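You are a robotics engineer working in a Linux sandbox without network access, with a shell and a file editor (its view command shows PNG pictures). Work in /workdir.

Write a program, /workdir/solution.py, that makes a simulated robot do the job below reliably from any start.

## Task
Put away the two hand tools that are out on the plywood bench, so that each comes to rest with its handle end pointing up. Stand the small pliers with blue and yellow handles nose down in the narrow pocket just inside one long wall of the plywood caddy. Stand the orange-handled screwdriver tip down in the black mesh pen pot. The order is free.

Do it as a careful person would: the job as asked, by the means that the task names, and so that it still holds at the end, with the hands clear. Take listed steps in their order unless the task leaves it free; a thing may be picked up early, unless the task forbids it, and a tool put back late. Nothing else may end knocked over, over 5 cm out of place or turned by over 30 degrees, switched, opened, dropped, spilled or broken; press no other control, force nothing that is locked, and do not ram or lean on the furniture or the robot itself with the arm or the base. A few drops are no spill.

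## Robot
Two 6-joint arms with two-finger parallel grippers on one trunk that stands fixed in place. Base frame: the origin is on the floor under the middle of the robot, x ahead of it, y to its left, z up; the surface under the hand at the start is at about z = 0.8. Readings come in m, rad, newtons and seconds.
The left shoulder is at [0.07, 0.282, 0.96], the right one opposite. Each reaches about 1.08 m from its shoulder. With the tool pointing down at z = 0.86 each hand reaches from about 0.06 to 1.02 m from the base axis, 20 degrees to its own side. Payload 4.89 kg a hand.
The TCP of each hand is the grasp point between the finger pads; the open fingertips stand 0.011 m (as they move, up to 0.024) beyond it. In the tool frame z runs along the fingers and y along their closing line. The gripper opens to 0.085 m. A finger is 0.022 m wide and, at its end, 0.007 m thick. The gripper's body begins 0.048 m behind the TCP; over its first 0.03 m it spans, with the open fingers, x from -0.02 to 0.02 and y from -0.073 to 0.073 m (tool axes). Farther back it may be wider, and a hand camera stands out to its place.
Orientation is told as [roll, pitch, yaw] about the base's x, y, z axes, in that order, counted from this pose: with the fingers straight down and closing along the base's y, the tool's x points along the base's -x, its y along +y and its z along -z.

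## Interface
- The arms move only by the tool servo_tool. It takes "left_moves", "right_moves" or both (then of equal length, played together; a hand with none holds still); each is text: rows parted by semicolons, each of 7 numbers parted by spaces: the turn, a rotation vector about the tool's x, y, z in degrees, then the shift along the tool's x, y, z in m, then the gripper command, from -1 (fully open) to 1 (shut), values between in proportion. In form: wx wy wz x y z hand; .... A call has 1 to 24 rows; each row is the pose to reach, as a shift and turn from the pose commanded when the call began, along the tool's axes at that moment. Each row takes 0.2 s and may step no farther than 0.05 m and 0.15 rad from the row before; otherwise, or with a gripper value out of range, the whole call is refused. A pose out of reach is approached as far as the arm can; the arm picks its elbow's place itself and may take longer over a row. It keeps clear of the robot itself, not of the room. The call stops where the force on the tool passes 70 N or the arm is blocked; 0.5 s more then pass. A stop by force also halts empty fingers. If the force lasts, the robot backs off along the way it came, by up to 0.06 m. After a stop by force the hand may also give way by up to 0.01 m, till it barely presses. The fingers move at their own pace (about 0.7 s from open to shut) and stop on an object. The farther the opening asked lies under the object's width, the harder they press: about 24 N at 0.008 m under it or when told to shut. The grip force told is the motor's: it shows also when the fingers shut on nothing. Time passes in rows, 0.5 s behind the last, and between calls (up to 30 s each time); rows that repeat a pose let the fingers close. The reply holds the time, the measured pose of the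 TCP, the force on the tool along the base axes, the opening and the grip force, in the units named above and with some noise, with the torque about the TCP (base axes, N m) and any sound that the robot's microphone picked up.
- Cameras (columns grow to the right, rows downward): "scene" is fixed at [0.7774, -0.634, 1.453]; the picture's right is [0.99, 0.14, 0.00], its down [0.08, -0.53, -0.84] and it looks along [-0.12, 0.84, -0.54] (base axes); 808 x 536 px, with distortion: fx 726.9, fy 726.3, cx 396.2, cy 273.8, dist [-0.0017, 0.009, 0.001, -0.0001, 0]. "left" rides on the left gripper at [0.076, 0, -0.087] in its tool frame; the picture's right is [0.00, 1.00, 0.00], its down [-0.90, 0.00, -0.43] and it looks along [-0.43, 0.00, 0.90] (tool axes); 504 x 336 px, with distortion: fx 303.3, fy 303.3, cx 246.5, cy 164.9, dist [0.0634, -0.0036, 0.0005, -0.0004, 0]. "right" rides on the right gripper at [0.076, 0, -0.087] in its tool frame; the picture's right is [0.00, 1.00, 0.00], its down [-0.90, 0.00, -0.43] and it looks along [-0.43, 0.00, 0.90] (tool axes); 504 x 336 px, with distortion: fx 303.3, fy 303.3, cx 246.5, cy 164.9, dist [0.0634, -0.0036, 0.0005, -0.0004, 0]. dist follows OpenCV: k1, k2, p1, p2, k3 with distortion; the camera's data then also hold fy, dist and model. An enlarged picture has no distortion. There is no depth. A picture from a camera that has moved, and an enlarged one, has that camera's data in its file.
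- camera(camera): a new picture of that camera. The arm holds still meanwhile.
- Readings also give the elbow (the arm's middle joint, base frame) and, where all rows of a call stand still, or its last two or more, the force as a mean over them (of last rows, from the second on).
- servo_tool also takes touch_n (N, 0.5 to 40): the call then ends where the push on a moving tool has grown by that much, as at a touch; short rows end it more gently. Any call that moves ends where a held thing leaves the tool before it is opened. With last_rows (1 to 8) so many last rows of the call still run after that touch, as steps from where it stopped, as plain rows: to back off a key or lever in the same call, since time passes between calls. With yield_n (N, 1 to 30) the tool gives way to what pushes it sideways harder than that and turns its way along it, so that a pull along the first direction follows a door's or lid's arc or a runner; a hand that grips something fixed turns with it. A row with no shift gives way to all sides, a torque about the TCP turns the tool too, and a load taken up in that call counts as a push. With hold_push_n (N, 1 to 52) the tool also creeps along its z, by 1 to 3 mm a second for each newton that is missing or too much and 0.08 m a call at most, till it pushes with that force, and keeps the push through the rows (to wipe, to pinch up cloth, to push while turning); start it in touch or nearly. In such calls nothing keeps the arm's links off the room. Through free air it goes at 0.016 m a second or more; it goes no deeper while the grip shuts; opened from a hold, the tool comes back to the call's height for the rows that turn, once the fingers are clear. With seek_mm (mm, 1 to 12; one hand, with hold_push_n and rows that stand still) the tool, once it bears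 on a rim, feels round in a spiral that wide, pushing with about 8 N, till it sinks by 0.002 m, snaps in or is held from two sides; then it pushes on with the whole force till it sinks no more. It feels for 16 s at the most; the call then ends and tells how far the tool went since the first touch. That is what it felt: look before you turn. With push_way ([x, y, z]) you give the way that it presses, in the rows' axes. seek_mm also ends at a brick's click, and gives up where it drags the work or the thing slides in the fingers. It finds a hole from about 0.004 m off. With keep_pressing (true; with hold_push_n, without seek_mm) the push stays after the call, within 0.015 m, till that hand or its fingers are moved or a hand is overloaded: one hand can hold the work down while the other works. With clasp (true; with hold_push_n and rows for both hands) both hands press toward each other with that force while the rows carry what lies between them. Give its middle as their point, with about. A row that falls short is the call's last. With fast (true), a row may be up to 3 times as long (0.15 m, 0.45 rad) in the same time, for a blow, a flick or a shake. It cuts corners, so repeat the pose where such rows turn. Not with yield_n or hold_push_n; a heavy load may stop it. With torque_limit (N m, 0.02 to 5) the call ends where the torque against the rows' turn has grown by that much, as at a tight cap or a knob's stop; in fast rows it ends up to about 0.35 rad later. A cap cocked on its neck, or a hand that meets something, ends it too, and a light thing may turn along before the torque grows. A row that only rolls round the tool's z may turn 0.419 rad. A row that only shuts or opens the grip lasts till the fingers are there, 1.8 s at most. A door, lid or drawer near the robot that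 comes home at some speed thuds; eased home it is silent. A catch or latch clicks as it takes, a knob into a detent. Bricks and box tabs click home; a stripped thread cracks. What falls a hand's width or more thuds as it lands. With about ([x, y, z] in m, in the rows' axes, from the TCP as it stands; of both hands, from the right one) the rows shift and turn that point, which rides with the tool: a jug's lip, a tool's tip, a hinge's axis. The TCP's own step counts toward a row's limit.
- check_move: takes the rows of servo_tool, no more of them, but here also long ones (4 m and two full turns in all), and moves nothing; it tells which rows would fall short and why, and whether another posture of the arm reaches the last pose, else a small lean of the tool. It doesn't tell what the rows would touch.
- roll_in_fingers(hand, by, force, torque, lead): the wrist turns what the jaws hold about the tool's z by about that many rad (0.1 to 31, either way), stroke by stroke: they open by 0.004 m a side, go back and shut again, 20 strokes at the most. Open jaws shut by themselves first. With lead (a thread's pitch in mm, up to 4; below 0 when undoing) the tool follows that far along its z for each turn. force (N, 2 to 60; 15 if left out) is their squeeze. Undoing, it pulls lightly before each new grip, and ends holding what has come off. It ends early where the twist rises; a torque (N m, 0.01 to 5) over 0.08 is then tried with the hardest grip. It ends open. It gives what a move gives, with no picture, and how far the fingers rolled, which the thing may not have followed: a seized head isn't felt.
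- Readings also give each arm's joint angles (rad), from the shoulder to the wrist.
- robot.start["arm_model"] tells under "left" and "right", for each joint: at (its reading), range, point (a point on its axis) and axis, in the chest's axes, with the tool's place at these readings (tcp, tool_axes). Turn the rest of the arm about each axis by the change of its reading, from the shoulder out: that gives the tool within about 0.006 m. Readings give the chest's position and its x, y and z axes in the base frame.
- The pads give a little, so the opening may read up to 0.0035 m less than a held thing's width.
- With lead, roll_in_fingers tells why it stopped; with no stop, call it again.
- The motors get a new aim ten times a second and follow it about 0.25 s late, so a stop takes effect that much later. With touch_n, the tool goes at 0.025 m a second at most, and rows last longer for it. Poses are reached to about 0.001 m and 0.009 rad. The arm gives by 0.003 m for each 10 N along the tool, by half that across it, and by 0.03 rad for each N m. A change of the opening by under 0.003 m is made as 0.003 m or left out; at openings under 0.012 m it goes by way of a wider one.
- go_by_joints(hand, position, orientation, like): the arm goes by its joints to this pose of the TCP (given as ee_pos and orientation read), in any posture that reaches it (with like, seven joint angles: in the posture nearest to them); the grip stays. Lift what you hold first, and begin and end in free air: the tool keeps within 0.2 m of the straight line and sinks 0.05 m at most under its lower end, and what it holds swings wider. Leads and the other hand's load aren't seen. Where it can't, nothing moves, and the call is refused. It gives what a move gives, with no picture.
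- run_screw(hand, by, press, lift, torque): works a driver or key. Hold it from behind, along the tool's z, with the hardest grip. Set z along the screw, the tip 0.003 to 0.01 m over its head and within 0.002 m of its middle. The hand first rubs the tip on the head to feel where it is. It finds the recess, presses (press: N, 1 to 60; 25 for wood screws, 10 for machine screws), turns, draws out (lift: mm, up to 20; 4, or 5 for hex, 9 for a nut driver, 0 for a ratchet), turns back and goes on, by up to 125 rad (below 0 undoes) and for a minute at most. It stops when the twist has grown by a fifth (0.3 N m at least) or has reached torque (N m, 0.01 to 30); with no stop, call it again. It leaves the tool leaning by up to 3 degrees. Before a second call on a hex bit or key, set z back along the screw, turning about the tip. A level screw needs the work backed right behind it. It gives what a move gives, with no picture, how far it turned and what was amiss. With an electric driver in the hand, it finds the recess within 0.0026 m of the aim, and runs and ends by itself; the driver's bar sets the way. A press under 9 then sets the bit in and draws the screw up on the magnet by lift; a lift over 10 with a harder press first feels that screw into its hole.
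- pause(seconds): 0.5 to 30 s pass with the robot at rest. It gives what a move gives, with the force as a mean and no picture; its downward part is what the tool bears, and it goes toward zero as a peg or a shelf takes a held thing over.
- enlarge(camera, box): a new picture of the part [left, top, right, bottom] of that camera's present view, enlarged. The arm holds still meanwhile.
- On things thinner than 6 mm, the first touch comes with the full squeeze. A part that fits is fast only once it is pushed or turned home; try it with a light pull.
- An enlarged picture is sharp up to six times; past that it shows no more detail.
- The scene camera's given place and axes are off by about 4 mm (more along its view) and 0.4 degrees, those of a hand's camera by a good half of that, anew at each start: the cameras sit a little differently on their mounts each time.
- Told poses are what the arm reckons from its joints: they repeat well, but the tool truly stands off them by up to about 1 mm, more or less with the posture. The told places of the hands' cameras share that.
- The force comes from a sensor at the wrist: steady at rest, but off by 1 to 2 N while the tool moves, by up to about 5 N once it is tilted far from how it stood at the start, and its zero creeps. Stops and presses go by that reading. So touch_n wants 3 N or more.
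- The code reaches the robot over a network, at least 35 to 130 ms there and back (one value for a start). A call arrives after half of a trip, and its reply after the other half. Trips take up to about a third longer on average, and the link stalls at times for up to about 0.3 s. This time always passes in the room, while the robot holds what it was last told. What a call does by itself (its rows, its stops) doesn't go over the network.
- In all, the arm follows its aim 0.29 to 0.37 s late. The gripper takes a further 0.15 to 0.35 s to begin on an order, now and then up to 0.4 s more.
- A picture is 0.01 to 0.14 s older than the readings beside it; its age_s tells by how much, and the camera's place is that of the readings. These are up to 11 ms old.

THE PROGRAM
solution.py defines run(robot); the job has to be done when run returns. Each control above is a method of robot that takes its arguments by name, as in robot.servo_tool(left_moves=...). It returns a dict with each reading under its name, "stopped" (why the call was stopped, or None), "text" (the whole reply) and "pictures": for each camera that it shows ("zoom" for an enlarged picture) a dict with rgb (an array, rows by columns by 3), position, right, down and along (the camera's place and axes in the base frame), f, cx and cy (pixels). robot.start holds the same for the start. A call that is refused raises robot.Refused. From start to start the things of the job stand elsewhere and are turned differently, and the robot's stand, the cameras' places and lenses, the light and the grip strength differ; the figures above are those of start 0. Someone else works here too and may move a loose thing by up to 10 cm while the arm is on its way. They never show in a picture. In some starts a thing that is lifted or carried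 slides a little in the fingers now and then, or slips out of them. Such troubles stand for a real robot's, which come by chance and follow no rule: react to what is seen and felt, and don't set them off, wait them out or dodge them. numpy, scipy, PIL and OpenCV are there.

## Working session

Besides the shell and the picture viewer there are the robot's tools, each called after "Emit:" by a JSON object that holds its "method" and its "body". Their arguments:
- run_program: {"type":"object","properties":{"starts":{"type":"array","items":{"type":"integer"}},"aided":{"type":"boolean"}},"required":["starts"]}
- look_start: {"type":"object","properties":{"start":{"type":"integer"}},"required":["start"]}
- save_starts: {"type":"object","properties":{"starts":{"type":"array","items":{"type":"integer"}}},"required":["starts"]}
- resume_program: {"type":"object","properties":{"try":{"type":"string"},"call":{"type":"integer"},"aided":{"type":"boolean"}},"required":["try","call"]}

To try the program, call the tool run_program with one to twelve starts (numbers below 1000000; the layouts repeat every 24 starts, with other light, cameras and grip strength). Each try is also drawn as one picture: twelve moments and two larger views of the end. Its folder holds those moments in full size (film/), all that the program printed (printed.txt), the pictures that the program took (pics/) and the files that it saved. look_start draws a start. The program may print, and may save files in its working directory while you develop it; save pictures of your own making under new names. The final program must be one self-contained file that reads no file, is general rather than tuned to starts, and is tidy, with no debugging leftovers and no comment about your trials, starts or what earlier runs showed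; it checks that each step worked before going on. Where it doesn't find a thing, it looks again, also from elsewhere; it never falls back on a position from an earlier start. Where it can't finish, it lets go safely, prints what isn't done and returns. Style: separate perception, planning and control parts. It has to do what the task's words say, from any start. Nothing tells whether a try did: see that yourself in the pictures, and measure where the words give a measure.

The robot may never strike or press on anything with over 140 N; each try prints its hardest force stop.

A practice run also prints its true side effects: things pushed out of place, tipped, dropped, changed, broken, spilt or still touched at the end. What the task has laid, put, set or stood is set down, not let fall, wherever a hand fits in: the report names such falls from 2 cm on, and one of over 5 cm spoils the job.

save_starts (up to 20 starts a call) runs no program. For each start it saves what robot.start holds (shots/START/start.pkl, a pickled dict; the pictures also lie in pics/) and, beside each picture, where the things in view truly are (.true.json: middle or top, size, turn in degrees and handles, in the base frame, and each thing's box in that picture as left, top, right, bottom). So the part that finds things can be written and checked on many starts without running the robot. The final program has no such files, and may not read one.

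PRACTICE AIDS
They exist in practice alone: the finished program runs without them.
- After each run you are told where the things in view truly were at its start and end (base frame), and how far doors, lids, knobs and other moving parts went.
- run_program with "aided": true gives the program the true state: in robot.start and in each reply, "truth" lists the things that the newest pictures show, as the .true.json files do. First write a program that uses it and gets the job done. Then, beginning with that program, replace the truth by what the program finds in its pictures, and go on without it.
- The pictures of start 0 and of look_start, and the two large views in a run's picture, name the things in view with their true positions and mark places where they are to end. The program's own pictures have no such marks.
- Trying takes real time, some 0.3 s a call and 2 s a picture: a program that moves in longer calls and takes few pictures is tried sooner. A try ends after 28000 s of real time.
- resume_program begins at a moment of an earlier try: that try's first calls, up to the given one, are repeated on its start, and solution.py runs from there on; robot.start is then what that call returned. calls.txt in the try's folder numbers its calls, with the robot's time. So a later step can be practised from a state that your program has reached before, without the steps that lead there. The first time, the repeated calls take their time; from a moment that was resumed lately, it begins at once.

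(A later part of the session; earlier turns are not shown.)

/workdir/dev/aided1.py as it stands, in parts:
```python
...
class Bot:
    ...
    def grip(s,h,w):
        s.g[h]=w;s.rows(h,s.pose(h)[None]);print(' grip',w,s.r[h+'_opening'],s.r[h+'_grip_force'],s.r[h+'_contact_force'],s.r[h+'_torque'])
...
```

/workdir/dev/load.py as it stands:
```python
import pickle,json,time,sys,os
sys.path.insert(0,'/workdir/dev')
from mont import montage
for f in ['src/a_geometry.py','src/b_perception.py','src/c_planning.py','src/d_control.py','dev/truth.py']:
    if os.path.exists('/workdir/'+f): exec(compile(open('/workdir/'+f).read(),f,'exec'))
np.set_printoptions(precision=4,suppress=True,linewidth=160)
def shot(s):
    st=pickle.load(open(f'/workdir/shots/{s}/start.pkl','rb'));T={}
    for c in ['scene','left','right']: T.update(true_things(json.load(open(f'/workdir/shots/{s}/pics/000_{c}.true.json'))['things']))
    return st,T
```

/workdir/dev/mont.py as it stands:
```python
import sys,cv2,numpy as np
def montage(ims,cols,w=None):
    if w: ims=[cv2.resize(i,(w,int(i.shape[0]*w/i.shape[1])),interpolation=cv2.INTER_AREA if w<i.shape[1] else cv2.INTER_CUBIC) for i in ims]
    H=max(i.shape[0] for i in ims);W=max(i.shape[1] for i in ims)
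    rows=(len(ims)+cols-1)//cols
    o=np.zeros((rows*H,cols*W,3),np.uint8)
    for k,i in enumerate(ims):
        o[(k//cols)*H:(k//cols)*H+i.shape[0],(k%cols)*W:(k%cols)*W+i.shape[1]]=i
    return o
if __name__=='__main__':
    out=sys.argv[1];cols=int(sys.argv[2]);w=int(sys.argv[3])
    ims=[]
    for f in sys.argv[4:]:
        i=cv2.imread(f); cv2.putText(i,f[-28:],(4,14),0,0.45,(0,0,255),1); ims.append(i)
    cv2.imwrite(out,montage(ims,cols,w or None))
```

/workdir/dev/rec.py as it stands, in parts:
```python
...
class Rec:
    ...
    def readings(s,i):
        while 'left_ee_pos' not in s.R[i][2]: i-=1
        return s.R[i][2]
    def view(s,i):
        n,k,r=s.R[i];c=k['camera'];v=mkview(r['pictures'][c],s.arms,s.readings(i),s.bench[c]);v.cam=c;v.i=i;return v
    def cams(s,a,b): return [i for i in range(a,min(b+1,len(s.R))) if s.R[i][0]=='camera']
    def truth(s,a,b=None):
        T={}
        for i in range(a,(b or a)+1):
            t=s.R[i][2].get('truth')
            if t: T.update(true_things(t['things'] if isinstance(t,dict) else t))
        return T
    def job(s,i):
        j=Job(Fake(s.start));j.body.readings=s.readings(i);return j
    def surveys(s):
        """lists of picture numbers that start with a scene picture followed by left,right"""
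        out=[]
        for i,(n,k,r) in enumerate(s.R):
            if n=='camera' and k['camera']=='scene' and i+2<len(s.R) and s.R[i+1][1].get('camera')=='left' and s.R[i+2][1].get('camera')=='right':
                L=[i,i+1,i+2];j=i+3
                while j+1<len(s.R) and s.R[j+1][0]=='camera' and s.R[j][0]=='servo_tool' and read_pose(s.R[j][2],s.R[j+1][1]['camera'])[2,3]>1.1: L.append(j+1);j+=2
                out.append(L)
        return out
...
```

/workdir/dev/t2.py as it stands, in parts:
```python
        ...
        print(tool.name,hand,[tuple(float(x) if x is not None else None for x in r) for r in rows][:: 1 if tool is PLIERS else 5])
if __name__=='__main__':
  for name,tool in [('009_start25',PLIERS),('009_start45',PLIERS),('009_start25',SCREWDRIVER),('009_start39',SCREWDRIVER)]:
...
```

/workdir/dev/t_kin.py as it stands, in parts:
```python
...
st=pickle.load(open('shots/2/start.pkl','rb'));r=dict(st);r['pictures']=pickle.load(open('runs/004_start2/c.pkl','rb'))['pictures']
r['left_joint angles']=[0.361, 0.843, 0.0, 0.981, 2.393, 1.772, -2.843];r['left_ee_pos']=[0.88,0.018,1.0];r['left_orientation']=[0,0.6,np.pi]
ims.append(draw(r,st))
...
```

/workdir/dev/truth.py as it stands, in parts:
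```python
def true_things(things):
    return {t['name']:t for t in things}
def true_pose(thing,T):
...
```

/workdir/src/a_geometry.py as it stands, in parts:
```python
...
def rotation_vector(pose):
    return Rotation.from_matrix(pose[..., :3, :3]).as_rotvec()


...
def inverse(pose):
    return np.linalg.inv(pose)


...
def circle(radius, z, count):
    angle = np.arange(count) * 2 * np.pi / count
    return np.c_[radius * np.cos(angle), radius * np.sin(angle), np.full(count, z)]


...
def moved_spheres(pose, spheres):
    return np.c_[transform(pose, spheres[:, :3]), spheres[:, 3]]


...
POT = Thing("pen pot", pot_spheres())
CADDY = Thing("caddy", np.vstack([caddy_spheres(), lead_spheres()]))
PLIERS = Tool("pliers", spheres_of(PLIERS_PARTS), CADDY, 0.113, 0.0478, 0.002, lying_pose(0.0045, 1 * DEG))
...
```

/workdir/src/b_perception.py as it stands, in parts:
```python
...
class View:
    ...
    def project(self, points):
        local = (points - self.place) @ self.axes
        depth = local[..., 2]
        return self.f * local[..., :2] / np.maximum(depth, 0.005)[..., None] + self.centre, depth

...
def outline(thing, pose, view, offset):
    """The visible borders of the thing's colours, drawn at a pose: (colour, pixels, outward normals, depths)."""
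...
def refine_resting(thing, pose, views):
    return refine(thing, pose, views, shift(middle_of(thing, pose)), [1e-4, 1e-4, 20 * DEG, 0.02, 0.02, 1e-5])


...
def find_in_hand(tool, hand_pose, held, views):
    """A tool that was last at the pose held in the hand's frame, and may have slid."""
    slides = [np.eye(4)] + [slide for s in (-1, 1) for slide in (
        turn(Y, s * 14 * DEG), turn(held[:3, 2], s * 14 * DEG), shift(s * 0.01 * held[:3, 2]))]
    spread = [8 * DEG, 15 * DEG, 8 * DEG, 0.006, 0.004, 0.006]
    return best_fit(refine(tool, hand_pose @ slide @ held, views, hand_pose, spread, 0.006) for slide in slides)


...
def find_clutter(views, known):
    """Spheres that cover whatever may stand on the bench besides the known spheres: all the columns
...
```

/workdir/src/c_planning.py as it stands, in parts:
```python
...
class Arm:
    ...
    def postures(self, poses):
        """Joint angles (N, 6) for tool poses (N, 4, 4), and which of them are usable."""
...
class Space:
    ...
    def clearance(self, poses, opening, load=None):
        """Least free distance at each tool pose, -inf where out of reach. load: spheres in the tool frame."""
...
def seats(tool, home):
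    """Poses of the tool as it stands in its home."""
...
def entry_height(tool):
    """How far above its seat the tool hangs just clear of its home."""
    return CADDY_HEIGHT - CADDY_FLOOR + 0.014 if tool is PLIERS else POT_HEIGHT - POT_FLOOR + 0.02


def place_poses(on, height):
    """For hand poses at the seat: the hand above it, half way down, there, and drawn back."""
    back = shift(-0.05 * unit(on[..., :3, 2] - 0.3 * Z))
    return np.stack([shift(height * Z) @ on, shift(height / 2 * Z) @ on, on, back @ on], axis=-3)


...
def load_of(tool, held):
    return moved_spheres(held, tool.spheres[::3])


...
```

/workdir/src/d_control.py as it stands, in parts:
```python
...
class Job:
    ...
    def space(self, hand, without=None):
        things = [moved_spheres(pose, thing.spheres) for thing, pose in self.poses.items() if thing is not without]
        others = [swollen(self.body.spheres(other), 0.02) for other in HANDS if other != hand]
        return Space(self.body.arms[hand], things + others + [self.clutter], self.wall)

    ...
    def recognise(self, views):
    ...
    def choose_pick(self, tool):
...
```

View /workdir/dev/m1.png

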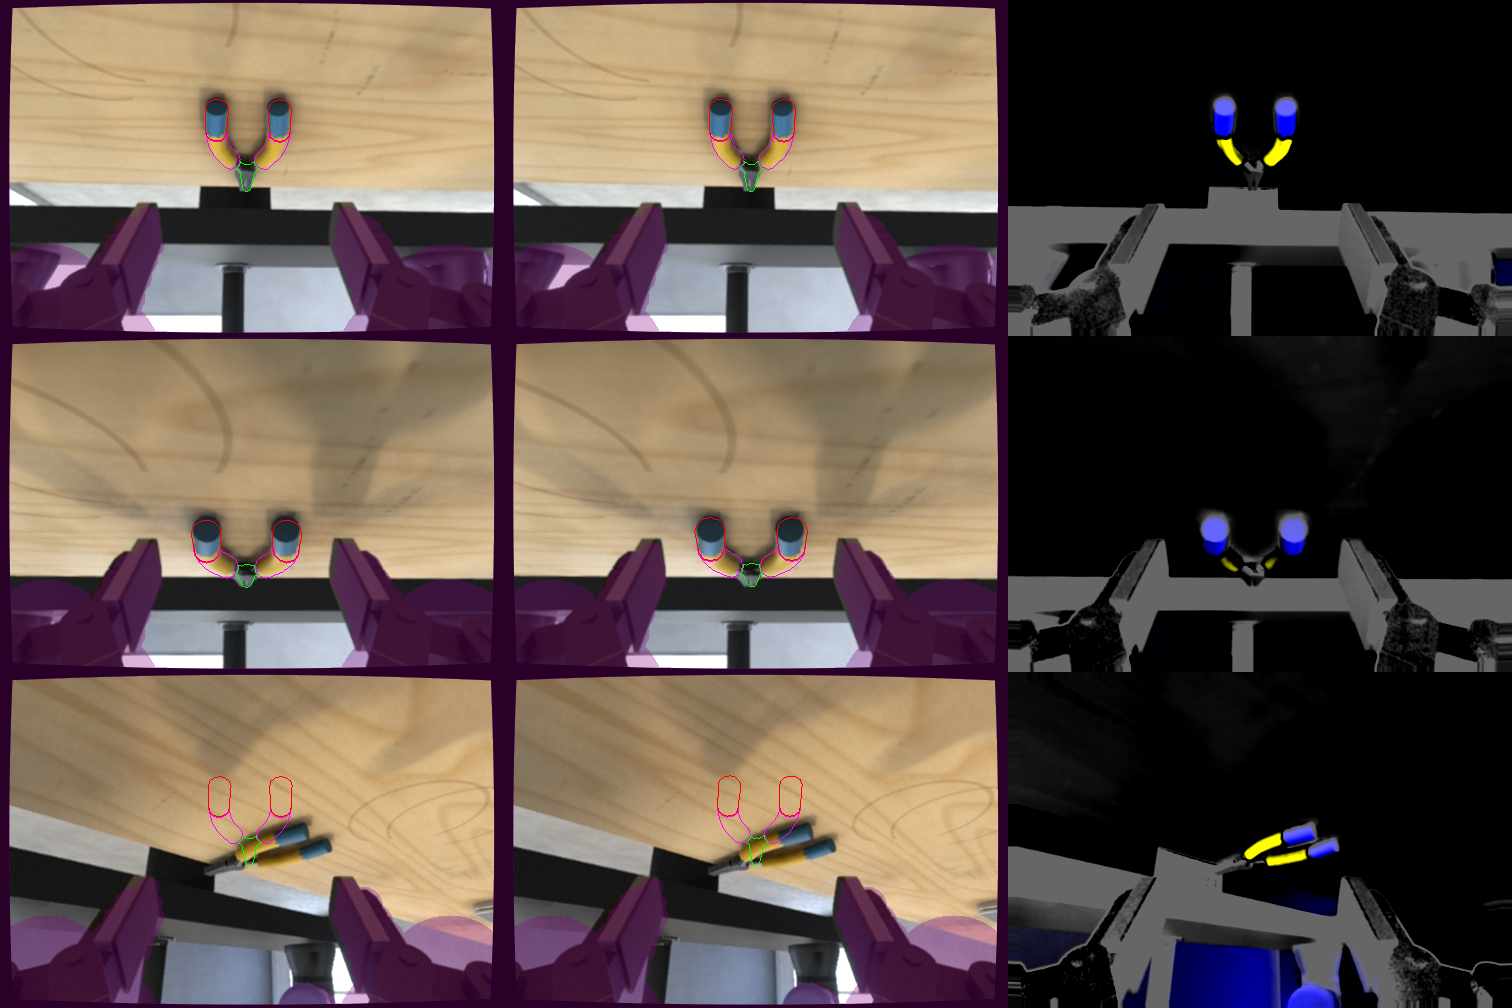

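```bash
cd /workdir; cat >> dev/rec.py <<'EOF'
def ev(v,c=None):
    e=v.evidence
    if c: return np.uint8(255*np.dstack([e[c]]*3))
    return np.uint8(255*np.clip(np.dstack([e['blue']+0.4*e['dark'],e['yellow']+0.4*e['dark'],np.maximum(e['orange'],e['yellow'])+0.4*e['dark']]),0,1))
def crop(v,point,half,items=(),size=220,gain=1.2,evid=None,text=''):
    px,d=v.project(np.array([point]));k=v.f*half/max(d[0],0.05);s=size/(2*k)
    M=np.array([[s,0,size/2-s*px[0,0]],[0,s,size/2-s*px[0,1]]])
    im=np.uint8(np.clip(v.rgb[...,::-1]*gain,0,255)) if evid is None else ev(v,evid or None)
    im=cv2.warpAffine(im,M,(size,size),flags=cv2.INTER_CUBIC)
    for thing,pose in items:
        for colour,p,n,dd in outline(thing,pose,v,np.zeros(2)):
            for q in (p+0.5*n)*s+M[:,2]: cv2.circle(im,(int(q[0]),int(q[1])),0,(0,255,0) if colour in('dark','caddy') else (0,0,255) if colour in ('blue','lit') else (255,0,255),-1)
    cv2.putText(im,text,(3,12),0,0.4,(0,0,255),1)
    return im
EOF
cat > dev/t3.py <<'EOF'
exec(open('/workdir/dev/rec.py').read())
rows=[]
for name in ['009_start24','009_start43','009_start27']:
    r=Rec(name);L=r.surveys()[0][:5];V=[r.view(i) for i in L];T=r.truth(0,L[-1]);p=true_pose(POT,T)
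    f=refine_resting(POT,p,V);print(f.support,[round(refine_resting(POT,p,[v]).support,2) for v in V])
    rows.append(np.hstack([crop(v,p[:3,3]+0.05*Z,0.08,[(POT,refine_resting(POT,p,[v]).pose)],size=250) for v in V]))
    rows.append(np.hstack([crop(v,p[:3,3]+0.05*Z,0.08,evid='dark',size=250) for v in V]))
cv2.imwrite('dev/m1.png',np.vstack(rows))
EOF
python dev/t3.py
```

```text
0.41600832242831315 [0.85, 0.2, 0.32, 0.44, 0.28]
0.47231392100721337 [0.59, 0.45, 0.22, 0.55, 0.57]
0.6101047712800983 [0.74, 0.41, 0.46, 0.82, 0.73]
```

View /workdir/dev/m1.png

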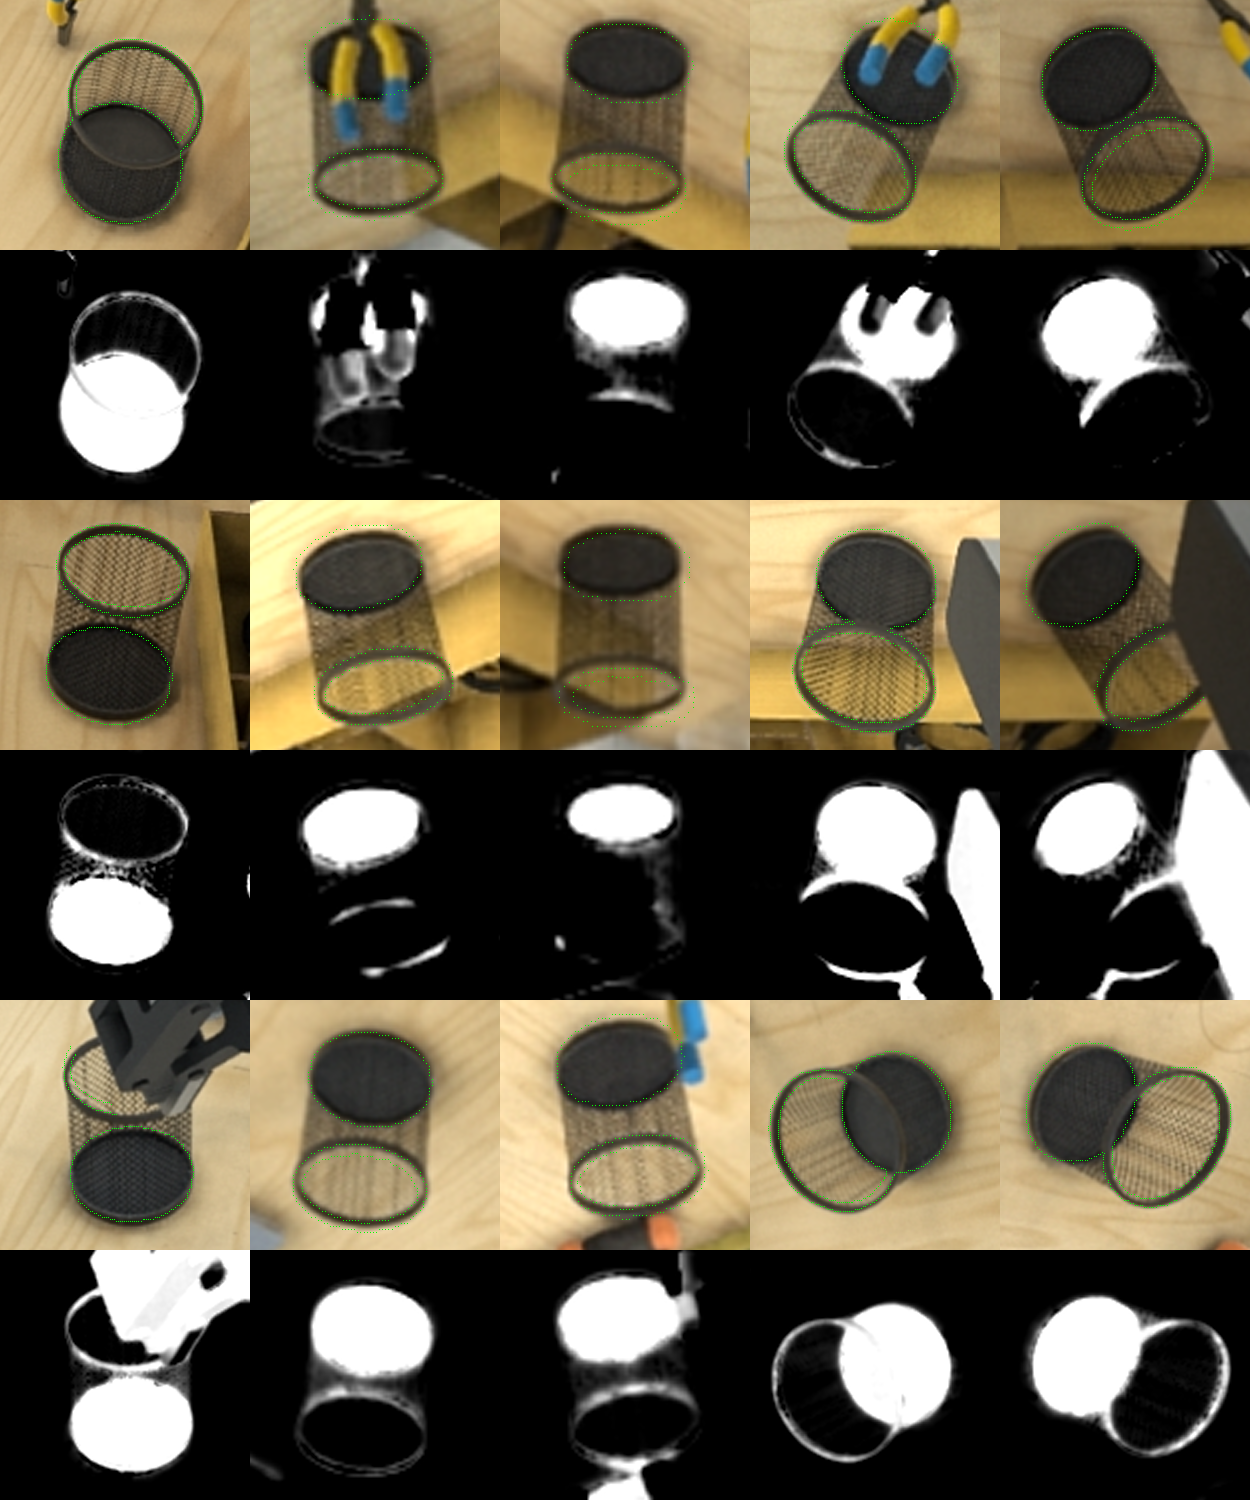

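```bash
cd /workdir; cat > dev/t3.py <<'EOF'
exec(open('/workdir/dev/rec.py').read())
rows=[]
for name in ['009_start46','009_start43','009_start33']:
    r=Rec(name);L=r.surveys()[-1][:7];V=[r.view(i) for i in L];T=r.truth(0,L[-1]);p=true_pose(POT,T)
    c=np.array(T['cross screwdriver']['centre'])
    V=(V+V)[:6]
    rows.append(np.hstack([crop(v,c,0.13,size=250) for v in V]))
    rows.append(np.hstack([crop(v,c,0.13,evid='',size=250) for v in V]))
cv2.imwrite('dev/m1.png',np.vstack(rows))
EOF
python dev/t3.py
```

```text
(no output)
```

View /workdir/dev/m1.png

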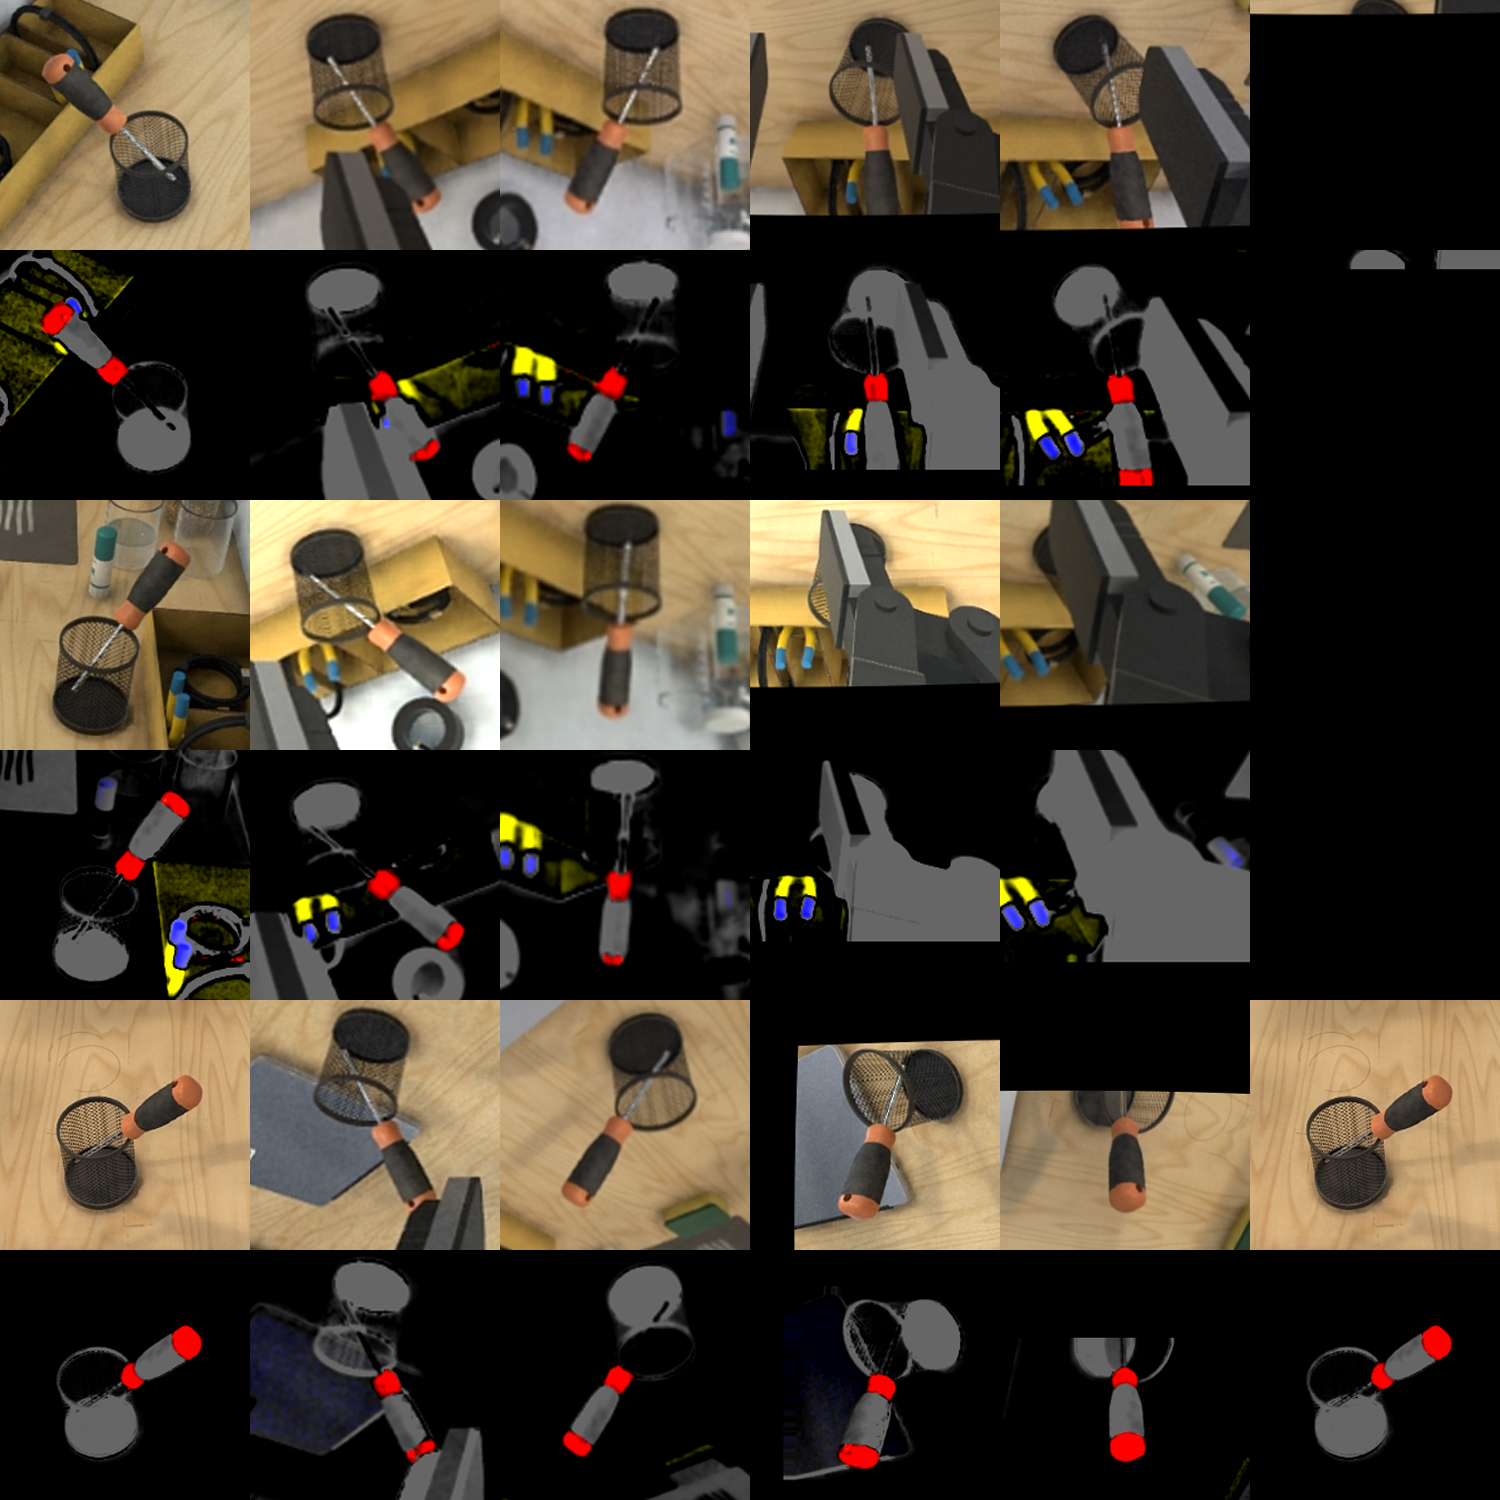

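```bash
cd /workdir; cat > dev/t3.py <<'EOF'
exec(open('/workdir/dev/load.py').read())
import glob
for d in sorted(glob.glob('runs/009_*')):
    R=pickle.load(open(d+'/rec.pkl','rb'));T={}
    for n,k,r in R:
        t=r.get('truth')
        if t: T.update(true_things(t['things'] if isinstance(t,dict) else t))
    print(d,T['cross screwdriver'],{k:T['small pliers'][k] for k in('tilt','foot_top_z')})
print(T['pen pot']); print([k for k in T if 'goal' in k or 'pocket' in k]); print(T.get('front pocket of the caddy'))
EOF
python dev/t3.py; grep -h "cross screw" runs/007_start24/log.txt | tail -8 | cut -c1-300; cat shots/0/pics/000_scene.true.json | head -c 1800
```

```text
runs/009_start24 {'name': 'cross screwdriver', 'centre': [0.898, -0.01, 0.904], 'size': [0.204, 0.034, 0.031], 'yaw': 171.0, 'tilt': 45, 'foot_top_z': [0.82, 0.988], 'handles': [[0.939, -0.017, 0.942]]} {'tilt': 6, 'foot_top_z': [0.804, 0.919]}
runs/009_start25 {'name': 'cross screwdriver', 'centre': [0.904, 0.272, 0.815], 'size': [0.204, 0.034, 0.031], 'yaw': -93.0, 'tilt': 0, 'foot_top_z': [0.8, 0.831], 'handles': [[0.907, 0.328, 0.815]]} {'tilt': 90, 'foot_top_z': [0.8, 0.812]}
runs/009_start27 {'name': 'cross screwdriver', 'centre': [0.625, 0.076, 0.904], 'size': [0.204, 0.034, 0.031], 'yaw': -116.0, 'tilt': 46, 'foot_top_z': [0.819, 0.988], 'handles': [[0.643, 0.114, 0.943]]} {'tilt': 5, 'foot_top_z': [0.802, 0.917]}
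runs/009_start28 {'name': 'cross screwdriver', 'centre': [0.823, 0.035, 0.815], 'size': [0.204, 0.034, 0.031], 'yaw': 81.0, 'tilt': 0, 'foot_top_z': [0.8, 0.831], 'handles': [[0.814, -0.021, 0.815]]} {'tilt': 6, 'foot_top_z': [0.804, 0.919]}
runs/009_start29 {'name': 'cross screwdriver', 'centre': [0.941, -0.168, 0.904], 'size': [0.204, 0.034, 0.031], 'yaw': 146.0, 'tilt': 48, 'foot_top_z': [0.818, 0.989], 'handles': [[0.975, -0.191, 0.942]]} {'tilt': 90, 'foot_top_z': [0.8, 0.812]}
runs/009_start31 {'name': 'cross screwdriver', 'centre': [0.84, -0.213, 0.904], 'size': [0.204, 0.034, 0.031], 'yaw': 150.0, 'tilt': 44, 'foot_top_z': [0.822, 0.986], 'handles': [[0.876, -0.233, 0.942]]} {'tilt': 6, 'foot_top_z': [0.804, 0.919]}
runs/009_start33 {'name': 'cross screwdriver', 'centre': [0.56, -0.079, 0.904], 'size': [0.204, 0.034, 0.031], 'yaw': 174.0, 'tilt': 46, 'foot_top_z': [0.819, 0.988], 'handles': [[0.601, -0.084, 0.943]]} {'tilt': 6, 'foot_top_z': [0.804, 0.919]}
runs/009_start35 {'name': 'cross screwdriver', 'centre': [0.609, 0.026, 0.904], 'size': [0.204, 0.034, 0.031], 'yaw': -61.0, 'tilt': 73, 'foot_top_z': [0.801, 1.007], 'handles': [[0.6, 0.041, 0.958]]} {'tilt': 6, 'foot_top_z': [0.804, 0.919]}
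runs/009_start39 {'name': 'cross screwdriver', 'centre': [0.796, 0.201, 0.815], 'size': [0.204, 0.034, 0.031], 'yaw': 80.0, 'tilt': 0, 'foot_top_z': [0.8, 0.831], 'handles': [[0.786, 0.145, 0.815]]} {'tilt': 83, 'foot_top_z': [0.796, 0.833]}
runs/009_start43 {'name': 'cross screwdriver', 'centre': [0.915, 0.173, 0.904], 'size': [0.204, 0.034, 0.031], 'yaw': -142.0, 'tilt': 50, 'foot_top_z': [0.818, 0.99], 'handles': [[0.948, 0.199, 0.942]]} {'tilt': 6, 'foot_top_z': [0.802, 0.917]}
runs/009_start45 {'name': 'cross screwdriver', 'centre': [0.85, -0.048, 0.904], 'size': [0.204, 0.034, 0.031], 'yaw': 179.0, 'tilt': 44, 'foot_top_z': [0.821, 0.987], 'handles': [[0.892, -0.049, 0.942]]} {'tilt': 90, 'foot_top_z': [0.8, 0.812]}
runs/009_start46 {'name': 'cross screwdriver', 'centre': [0.87, 0.109, 0.904], 'size': [0.204, 0.034, 0.031], 'yaw': -175.0, 'tilt': 46, 'foot_top_z': [0.819, 0.988], 'handles': [[0.911, 0.113, 0.943]]} {'tilt': 5, 'foot_top_z': [0.804, 0.919]}
{'name': 'pen pot', 'centre': [0.838, 0.107, 0.849], 'size': [0.08, 0.08, 0.098], 'yaw': -96.0, 'tilt': 0, 'foot_top_z': [0.8, 0.898]}
['front pocket of the caddy']
{'name': 'front pocket of the caddy', 'top': [0.967, 0.068, 0.804], 'size': [0.05, 0.016], 'yaw': -90.0}
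   truth {'name': 'cross screwdriver', 'centre': [0.615, 0.201, 0.846], 'yaw': -179.0, 'tilt': 1, 'foot_top_z': [0.83, 0.862], 'handles': [[0.671, 0.202, 0.845]]}
   truth {'name': 'cross screwdriver', 'centre': [0.893, -0.013, 1.014], 'yaw': 153.0, 'tilt': 73, 'foot_top_z': [0.912, 1.117], 'handles': [[0.909, -0.02, 1.068]]}
   truth {'name': 'cross screwdriver', 'centre': [0.894, -0.013, 0.905], 'yaw': 154.0, 'tilt': 73, 'foot_top_z': [0.802, 1.007], 'handles': [[0.909, -0.021, 0.959]]}
   truth {'name': 'cross screwdriver', 'centre': [0.895, -0.015, 0.904], 'yaw': 149.0, 'tilt': 44, 'foot_top_z': [0.821, 0.987], 'handles': [[0.93, -0.036, 0.942]]}
   truth {'name': 'cross screwdriver', 'centre': [0.895, -0.015, 0.904], 'yaw': 149.0, 'tilt': 44, 'foot_top_z': [0.821, 0.987], 'handles': [[0.93, -0.036, 0.942]]}
   truth {'name': 'cross screwdriver', 'centre': [0.895, -0.015, 0.904], 'yaw': 149.0, 'tilt': 44, 'foot_top_z': [0.821, 0.987], 'handles': [[0.93, -0.036, 0.942]]}
   truth {'name': 'cross screwdriver', 'centre': [0.895, -0.015, 0.904], 'yaw': 149.0, 'tilt': 44, 'foot_top_z': [0.821, 0.987], 'handles': [[0.93, -0.036, 0.942]]}
{"time_s": 0.0, "things": [{"name": "small pliers", "centre": [0.79, 0.05, 0.856], "size": [0.033, 0.012, 0.113], "yaw": -95.0, "tilt": 0, "foot_top_z": [0.8, 0.913], "box": [486, 355, 499, 416]}, {"name": "cross screwdriver", "centre": [0.616, 0.2, 0.815], "size": [0.204, 0.034, 0.031], "yaw": -178.0, "tilt": 0, "foot_top_z": [0.8, 0.831], "handles": [[0.673, 0.202, 0.815]], "box": [304, 322, 444, 347]}, {"name": "pen pot", "centre": [0.866, -0.002, 0.849], "size": [0.08, 0.08, 0.098], "yaw": -77.0, "tilt": 0, "foot_top_z": [0.8, 0.898], "box": [517, 376, 599, 488]}, {"name": "sponge", "centre": [0.71, 0.33, 0.816], "corners": [[0.755, 0.3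, 0.829], [0.755, 0.36, 0.803], [0.665, 0.36, 0.803], [0.665, 0.3, 0.803]], "top_z": 0.832, "box": [413, 266, 477, 308]}, {"name": "full white filament spool", "centre": [0.97, 0.42, 1.273], "size": [0.2, 0.2, 0.066], "yaw": -90.0, "tilt": 0, "foot_top_z": [1.24, 1.306], "box": [583, -1, 739, 18]}, {"name": "laptop lid", "centre": [0.604, -0.287, 0.813], "handles": [[0.495, -0.287, 0.813]], "moves": "turns", "axis": [0.0, 1.0, 0.0], "pivot": [0.712, -0.287, 0.812], "now": -0.0, "shut_open": [0.0, 125.0], "box": [190, 506, 408, 549]}, {"name": "laptop", "centre": [0.604, -0.287, 0.805], "size": [0.31, 0.218, 0.01], "yaw": -90.0, "tilt": 0, "foot_top_z": [0.8, 0.81]}, {"name": "pliers handle", "centre": [0.792, 0.072, 0.872], "moves": "turns", "axis": [-1.0, 0.09, 0.0], "pivot": [0.791, 0.059, 0.836], "now": 0.0, "shut_open": [0.0, 28.0], "box": [487, 338, 503, 421]}, {"name": "glue stick", "centre": [0.91, 0.35, 0.848], "size": [0.025, 0.024, 0.097], "yaw": -90.0, "tilt": 0, "foot_top_z": [0.8, 0.897], "box": [564, 243, 589, 302]}, {"name": "used print sheet", "centre": [0.768, 0.525, 0.801], "size": [0.245, 0.234, 0.002], "yaw": -90.0
```

```bash
cd /workdir; grep -n "rows=" runs/009_start29/log.txt | tail -12 | cut -c1-200; cat > dev/t3.py <<'EOF'
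exec(open('/workdir/dev/t2.py').read().split("if __name__")[0])
r=Rec('009_start29');print(r.arms['left'].limits,r.arms['right'].limits)
for i,(n,k,rep) in enumerate(r.R):
    if n=='servo_tool' and i>125 and i<137: print(i,list(k),rep['text'][:200].replace('\n',' | '),rep['right_joint angles'],rep['left_ee_pos'],rep['left_joint angles'])
# carry failures
for name,i,tool,pose,cad in [('009_start29',19,PLIERS,None,None),('009_start45',24,PLIERS,None,None),('009_start39',None,PLIERS,None,None)]:
    r=Rec(name);L=r.surveys()[0];V=[r.view(i) for i in L];j=r.job(L[0]);j.recognise(V)
    j.clutter=find_clutter(V[1:],[moved_spheres(p,t.spheres) for t,p in j.poses.items()])
    pick=j.choose_pick(PLIERS);held=inverse(pick.grip.in_tool);hand=pick.hand
    del j.poses[PLIERS]
    if i is None: i=[a for a in r.cams(L[-1]+1,99)][2]
    j.body.readings=r.readings(i);f=find_in_hand(PLIERS,j.body.pose(hand),held,[r.view(i)]);h2=inverse(j.body.pose(hand))@f.pose
    print(name,hand,i,np.degrees(rotation_vector(inverse(held)@h2)),(h2-held)[:3,3])
    sp=j.space(hand);T=seats(PLIERS,j.poses[CADDY])
    for h in (held,h2):
        P=place_poses(T@inverse(h),entry_height(PLIERS))[0];q,u=sp.arm.postures(P)
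        print(q[[0,2]],u,sp.clearance(P,0.056),sp.clearance(P[:1],0.048,load_of(PLIERS,h)))
    print(sp.arm.postures(j.body.pose(hand)[None]))
EOF
python dev/t3.py
```

```text
245:   [128] t=281.7 right rows=23 pos=[ 0.9399 -0.1656  0.9643] open=0.0327 F=[-2.1, -4.7, 0.9] stop=None 
251:   [132] t=287.8 right rows=24 pos=[ 0.9419 -0.1675  0.9515] open=0.0327 F=[-2.4, -5.0, 0.8] stop=None 
252:   [133] t=289.8 right rows=13 pos=[ 0.9418 -0.1682  0.9481] open=0.0327 F=[-1.8, -4.5, 2.1] stop=stopped in row 7 (right hand): the force on the tool changed by as much as was asked; the commande
254:   [134] t=291.1 right rows=1 pos=[ 0.9418 -0.1682  0.9482] open=0.0413 F=[-2.1, -4.7, 1.4] stop=None 
255:   [135] t=293.3 right rows=8 pos=[ 0.9134 -0.135   0.9717] open=0.0413 F=[-2.3, -4.7, 1.0] stop=None 
257:   [136] t=294.6 right rows=23 pos=[ 0.9015 -0.1396  0.9766] open=0.0413 F=[-2.5, -4.5, 1.2] stop=None 
261:   [137] t=295.9 right rows=23 pos=[ 0.9016 -0.1394  0.977 ] open=0.0413 F=[-2.1, -4.6, 1.2] stop=None 
265:   [138] t=297.1 right rows=23 pos=[ 0.9016 -0.1394  0.9769] open=0.0413 F=[-2.2, -4.6, 1.1] stop=None 
269:   [139] t=298.2 right rows=23 pos=[ 0.9016 -0.1394  0.9769] open=0.0413 F=[-2.3, -4.6, 1.1] stop=None 
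273:   [140] t=299.4 right rows=23 pos=[ 0.9016 -0.1394  0.9769] open=0.0413 F=[-2.2, -4.6, 1.4] stop=None 
277:   [141] t=300.5 right rows=23 pos=[ 0.9016 -0.1394  0.9769] open=0.0413 F=[-2.2, -4.7, 1.1] stop=None 
281:   [142] t=301.6 right rows=23 pos=[ 0.9016 -0.1394  0.9769] open=0.0413 F=[-2.2, -4.6, 1.2] stop=None 
[[-2.9671  2.9671]
 [-1.6581  1.9548]
 [ 0.0349  2.8623]
 [-1.1519  4.7648]
 [-2.9671  2.9671]
 [-3.0543  3.0543]] [[-2.9671  2.9671]
 [-1.6581  1.9548]
 [ 0.0349  2.8623]
 [-1.1519  4.7648]
 [-2.9671  2.9671]
 [-3.0543  3.0543]]
128 ['right_moves', 'touch_n'] t: 281.7 | left_ee_pos: [0.4347, 0.3399, 1.2127] | left_orientation: [0.004, -0.515, -0.825] | left_contact_force: [1.0, -0.4, -0.6] | left_mean force: [0.81, -0.44, -0.58] | left_torque: [0.0, 0.08, -0.03] | lef [0.367, 1.267, 0.0, 0.724, 3.089, 2.642, -2.82] [0.4347, 0.3399, 1.2127] [-0.497, -0.546, 0.0, 1.895, 1.492, 1.073, -1.286]
132 ['right_moves', 'touch_n'] t: 287.8 | left_ee_pos: [0.4347, 0.3399, 1.2127] | left_orientation: [0.004, -0.515, -0.825] | left_contact_force: [0.5, -0.1, -0.4] | left_mean force: [0.53, -0.31, -0.59] | left_torque: [-0.03, 0.04, -0.04] | l [0.377, 1.346, 0.0, 0.579, 2.901, 2.759, -2.723] [0.4347, 0.3399, 1.2127] [-0.497, -0.546, 0.0, 1.895, 1.492, 1.073, -1.286]
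133 ['right_moves', 'touch_n'] t: 289.8 | left_ee_pos: [0.4346, 0.34, 1.2127] | left_orientation: [0.004, -0.515, -0.825] | left_contact_force: [0.4, -0.3, -0.5] | left_torque: [-0.01, 0.0, 0.0] | left_opening: 0.0719 | left_grip_force: 0.0 | le [0.377, 1.342, 0.0, 0.59, 2.904, 2.754, -2.705] [0.4346, 0.34, 1.2127] [-0.497, -0.546, 0.0, 1.895, 1.492, 1.073, -1.286]
134 ['right_moves'] t: 291.1 | left_ee_pos: [0.4347, 0.3399, 1.2127] | left_orientation: [0.004, -0.515, -0.825] | left_contact_force: [0.5, -0.6, -0.5] | left_mean force: [0.49, -0.29, -0.53] | left_torque: [0.02, 0.02, -0.01] | le [0.377, 1.342, 0.0, 0.59, 2.904, 2.754, -2.705] [0.4347, 0.3399, 1.2127] [-0.497, -0.546, 0.0, 1.895, 1.492, 1.073, -1.286]
135 ['right_moves'] t: 293.3 | left_ee_pos: [0.4346, 0.34, 1.2128] | left_orientation: [0.004, -0.515, -0.825] | left_contact_force: [0.5, 0.0, -0.3] | left_mean force: [0.52, -0.31, -0.54] | left_torque: [-0.04, 0.03, -0.03] | left [0.426, 1.257, 0.0, 0.696, 2.847, 2.794, -2.623] [0.4346, 0.34, 1.2128] [-0.497, -0.546, 0.0, 1.895, 1.492, 1.073, -1.286]
136 ['right_moves'] t: 294.6 | left_ee_pos: [0.4345, 0.3399, 1.2128] | left_orientation: [0.004, -0.515, -0.825] | left_contact_force: [1.2, -0.1, -1.0] | left_torque: [-0.08, 0.09, -0.08] | left_opening: 0.0719 | left_grip_force: 0 [0.428, 1.175, 0.0, 0.796, 2.7, 2.796, -2.464] [0.4345, 0.3399, 1.2128] [-0.497, -0.546, 0.0, 1.895, 1.491, 1.073, -1.286]
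009_start29 left 19 [ 0.358  -1.1805 -0.3729] [ 0.0012 -0.0008  0.0017]
[[ 0.3549  1.3234  0.2096  2.3212  1.7641 -2.8312]
 [ 0.3549  1.3522  0.3446  2.485   1.7641 -2.8312]] [ True  True  True  True] [0.0042 0.0236 0.0032 0.03  ] [0.0042]
[[ 0.3534  1.3505  0.1398  2.2587  1.7569 -2.8195]
 [ 0.3534  1.3598  0.3148  2.443   1.7569 -2.8195]] [False  True  True  True] [  -inf 0.024  0.0032 0.03  ] [-inf]
(array([[ 0.823 ,  0.9765,  0.8911,  2.0419,  2.3588, -1.8138]]), array([ True]))
009_start45 left 24 [-0.5806 -2.9999  7.4548] [ 0.004  -0.0018  0.0016]
[[ 0.2473  1.1096  0.6897  2.6679  1.7017 -2.9178]
 [ 0.2473  1.1877  0.7333  2.7897  1.7017 -2.9178]] [ True  True  True  True] [0.0175 0.0232 0.0033 0.03  ] [0.0126]
[[ 0.2195  1.1016  0.6832  2.6188  1.5801 -3.0252]
 [ 0.2195  1.1767  0.733   2.7436  1.5801 -3.0252]] [False False False False] [-inf -inf -inf -inf] [-inf]
(array([[ 0.2516,  1.1187,  0.661 ,  2.6204,  1.7068, -2.9376]]), array([ True]))
009_start39 left 19 [-0.4254 -0.8819 -0.8169] [-0.0038 -0.0011  0.0063]
[[ 0.3455  0.8965  1.0572  2.7428  1.7596 -2.8366]
 [ 0.3455  0.9845  1.0991  2.8726  1.7596 -2.8366]] [ True  True  True  True] [0.0041 0.0236 0.0032 0.03  ] [0.0041]
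[[ 0.3504  0.8932  1.0313  2.6931  1.773  -2.8246]
 [ 0.3504  0.977   1.0799  2.8255  1.773  -2.8246]] [ True  True  True  True] [0.0001 0.0232 0.0046 0.029 ] [0.0001]
(array([[ 0.7142,  0.5657,  1.3878,  1.1667,  1.7386, -0.1633]]), array([ True]))
```

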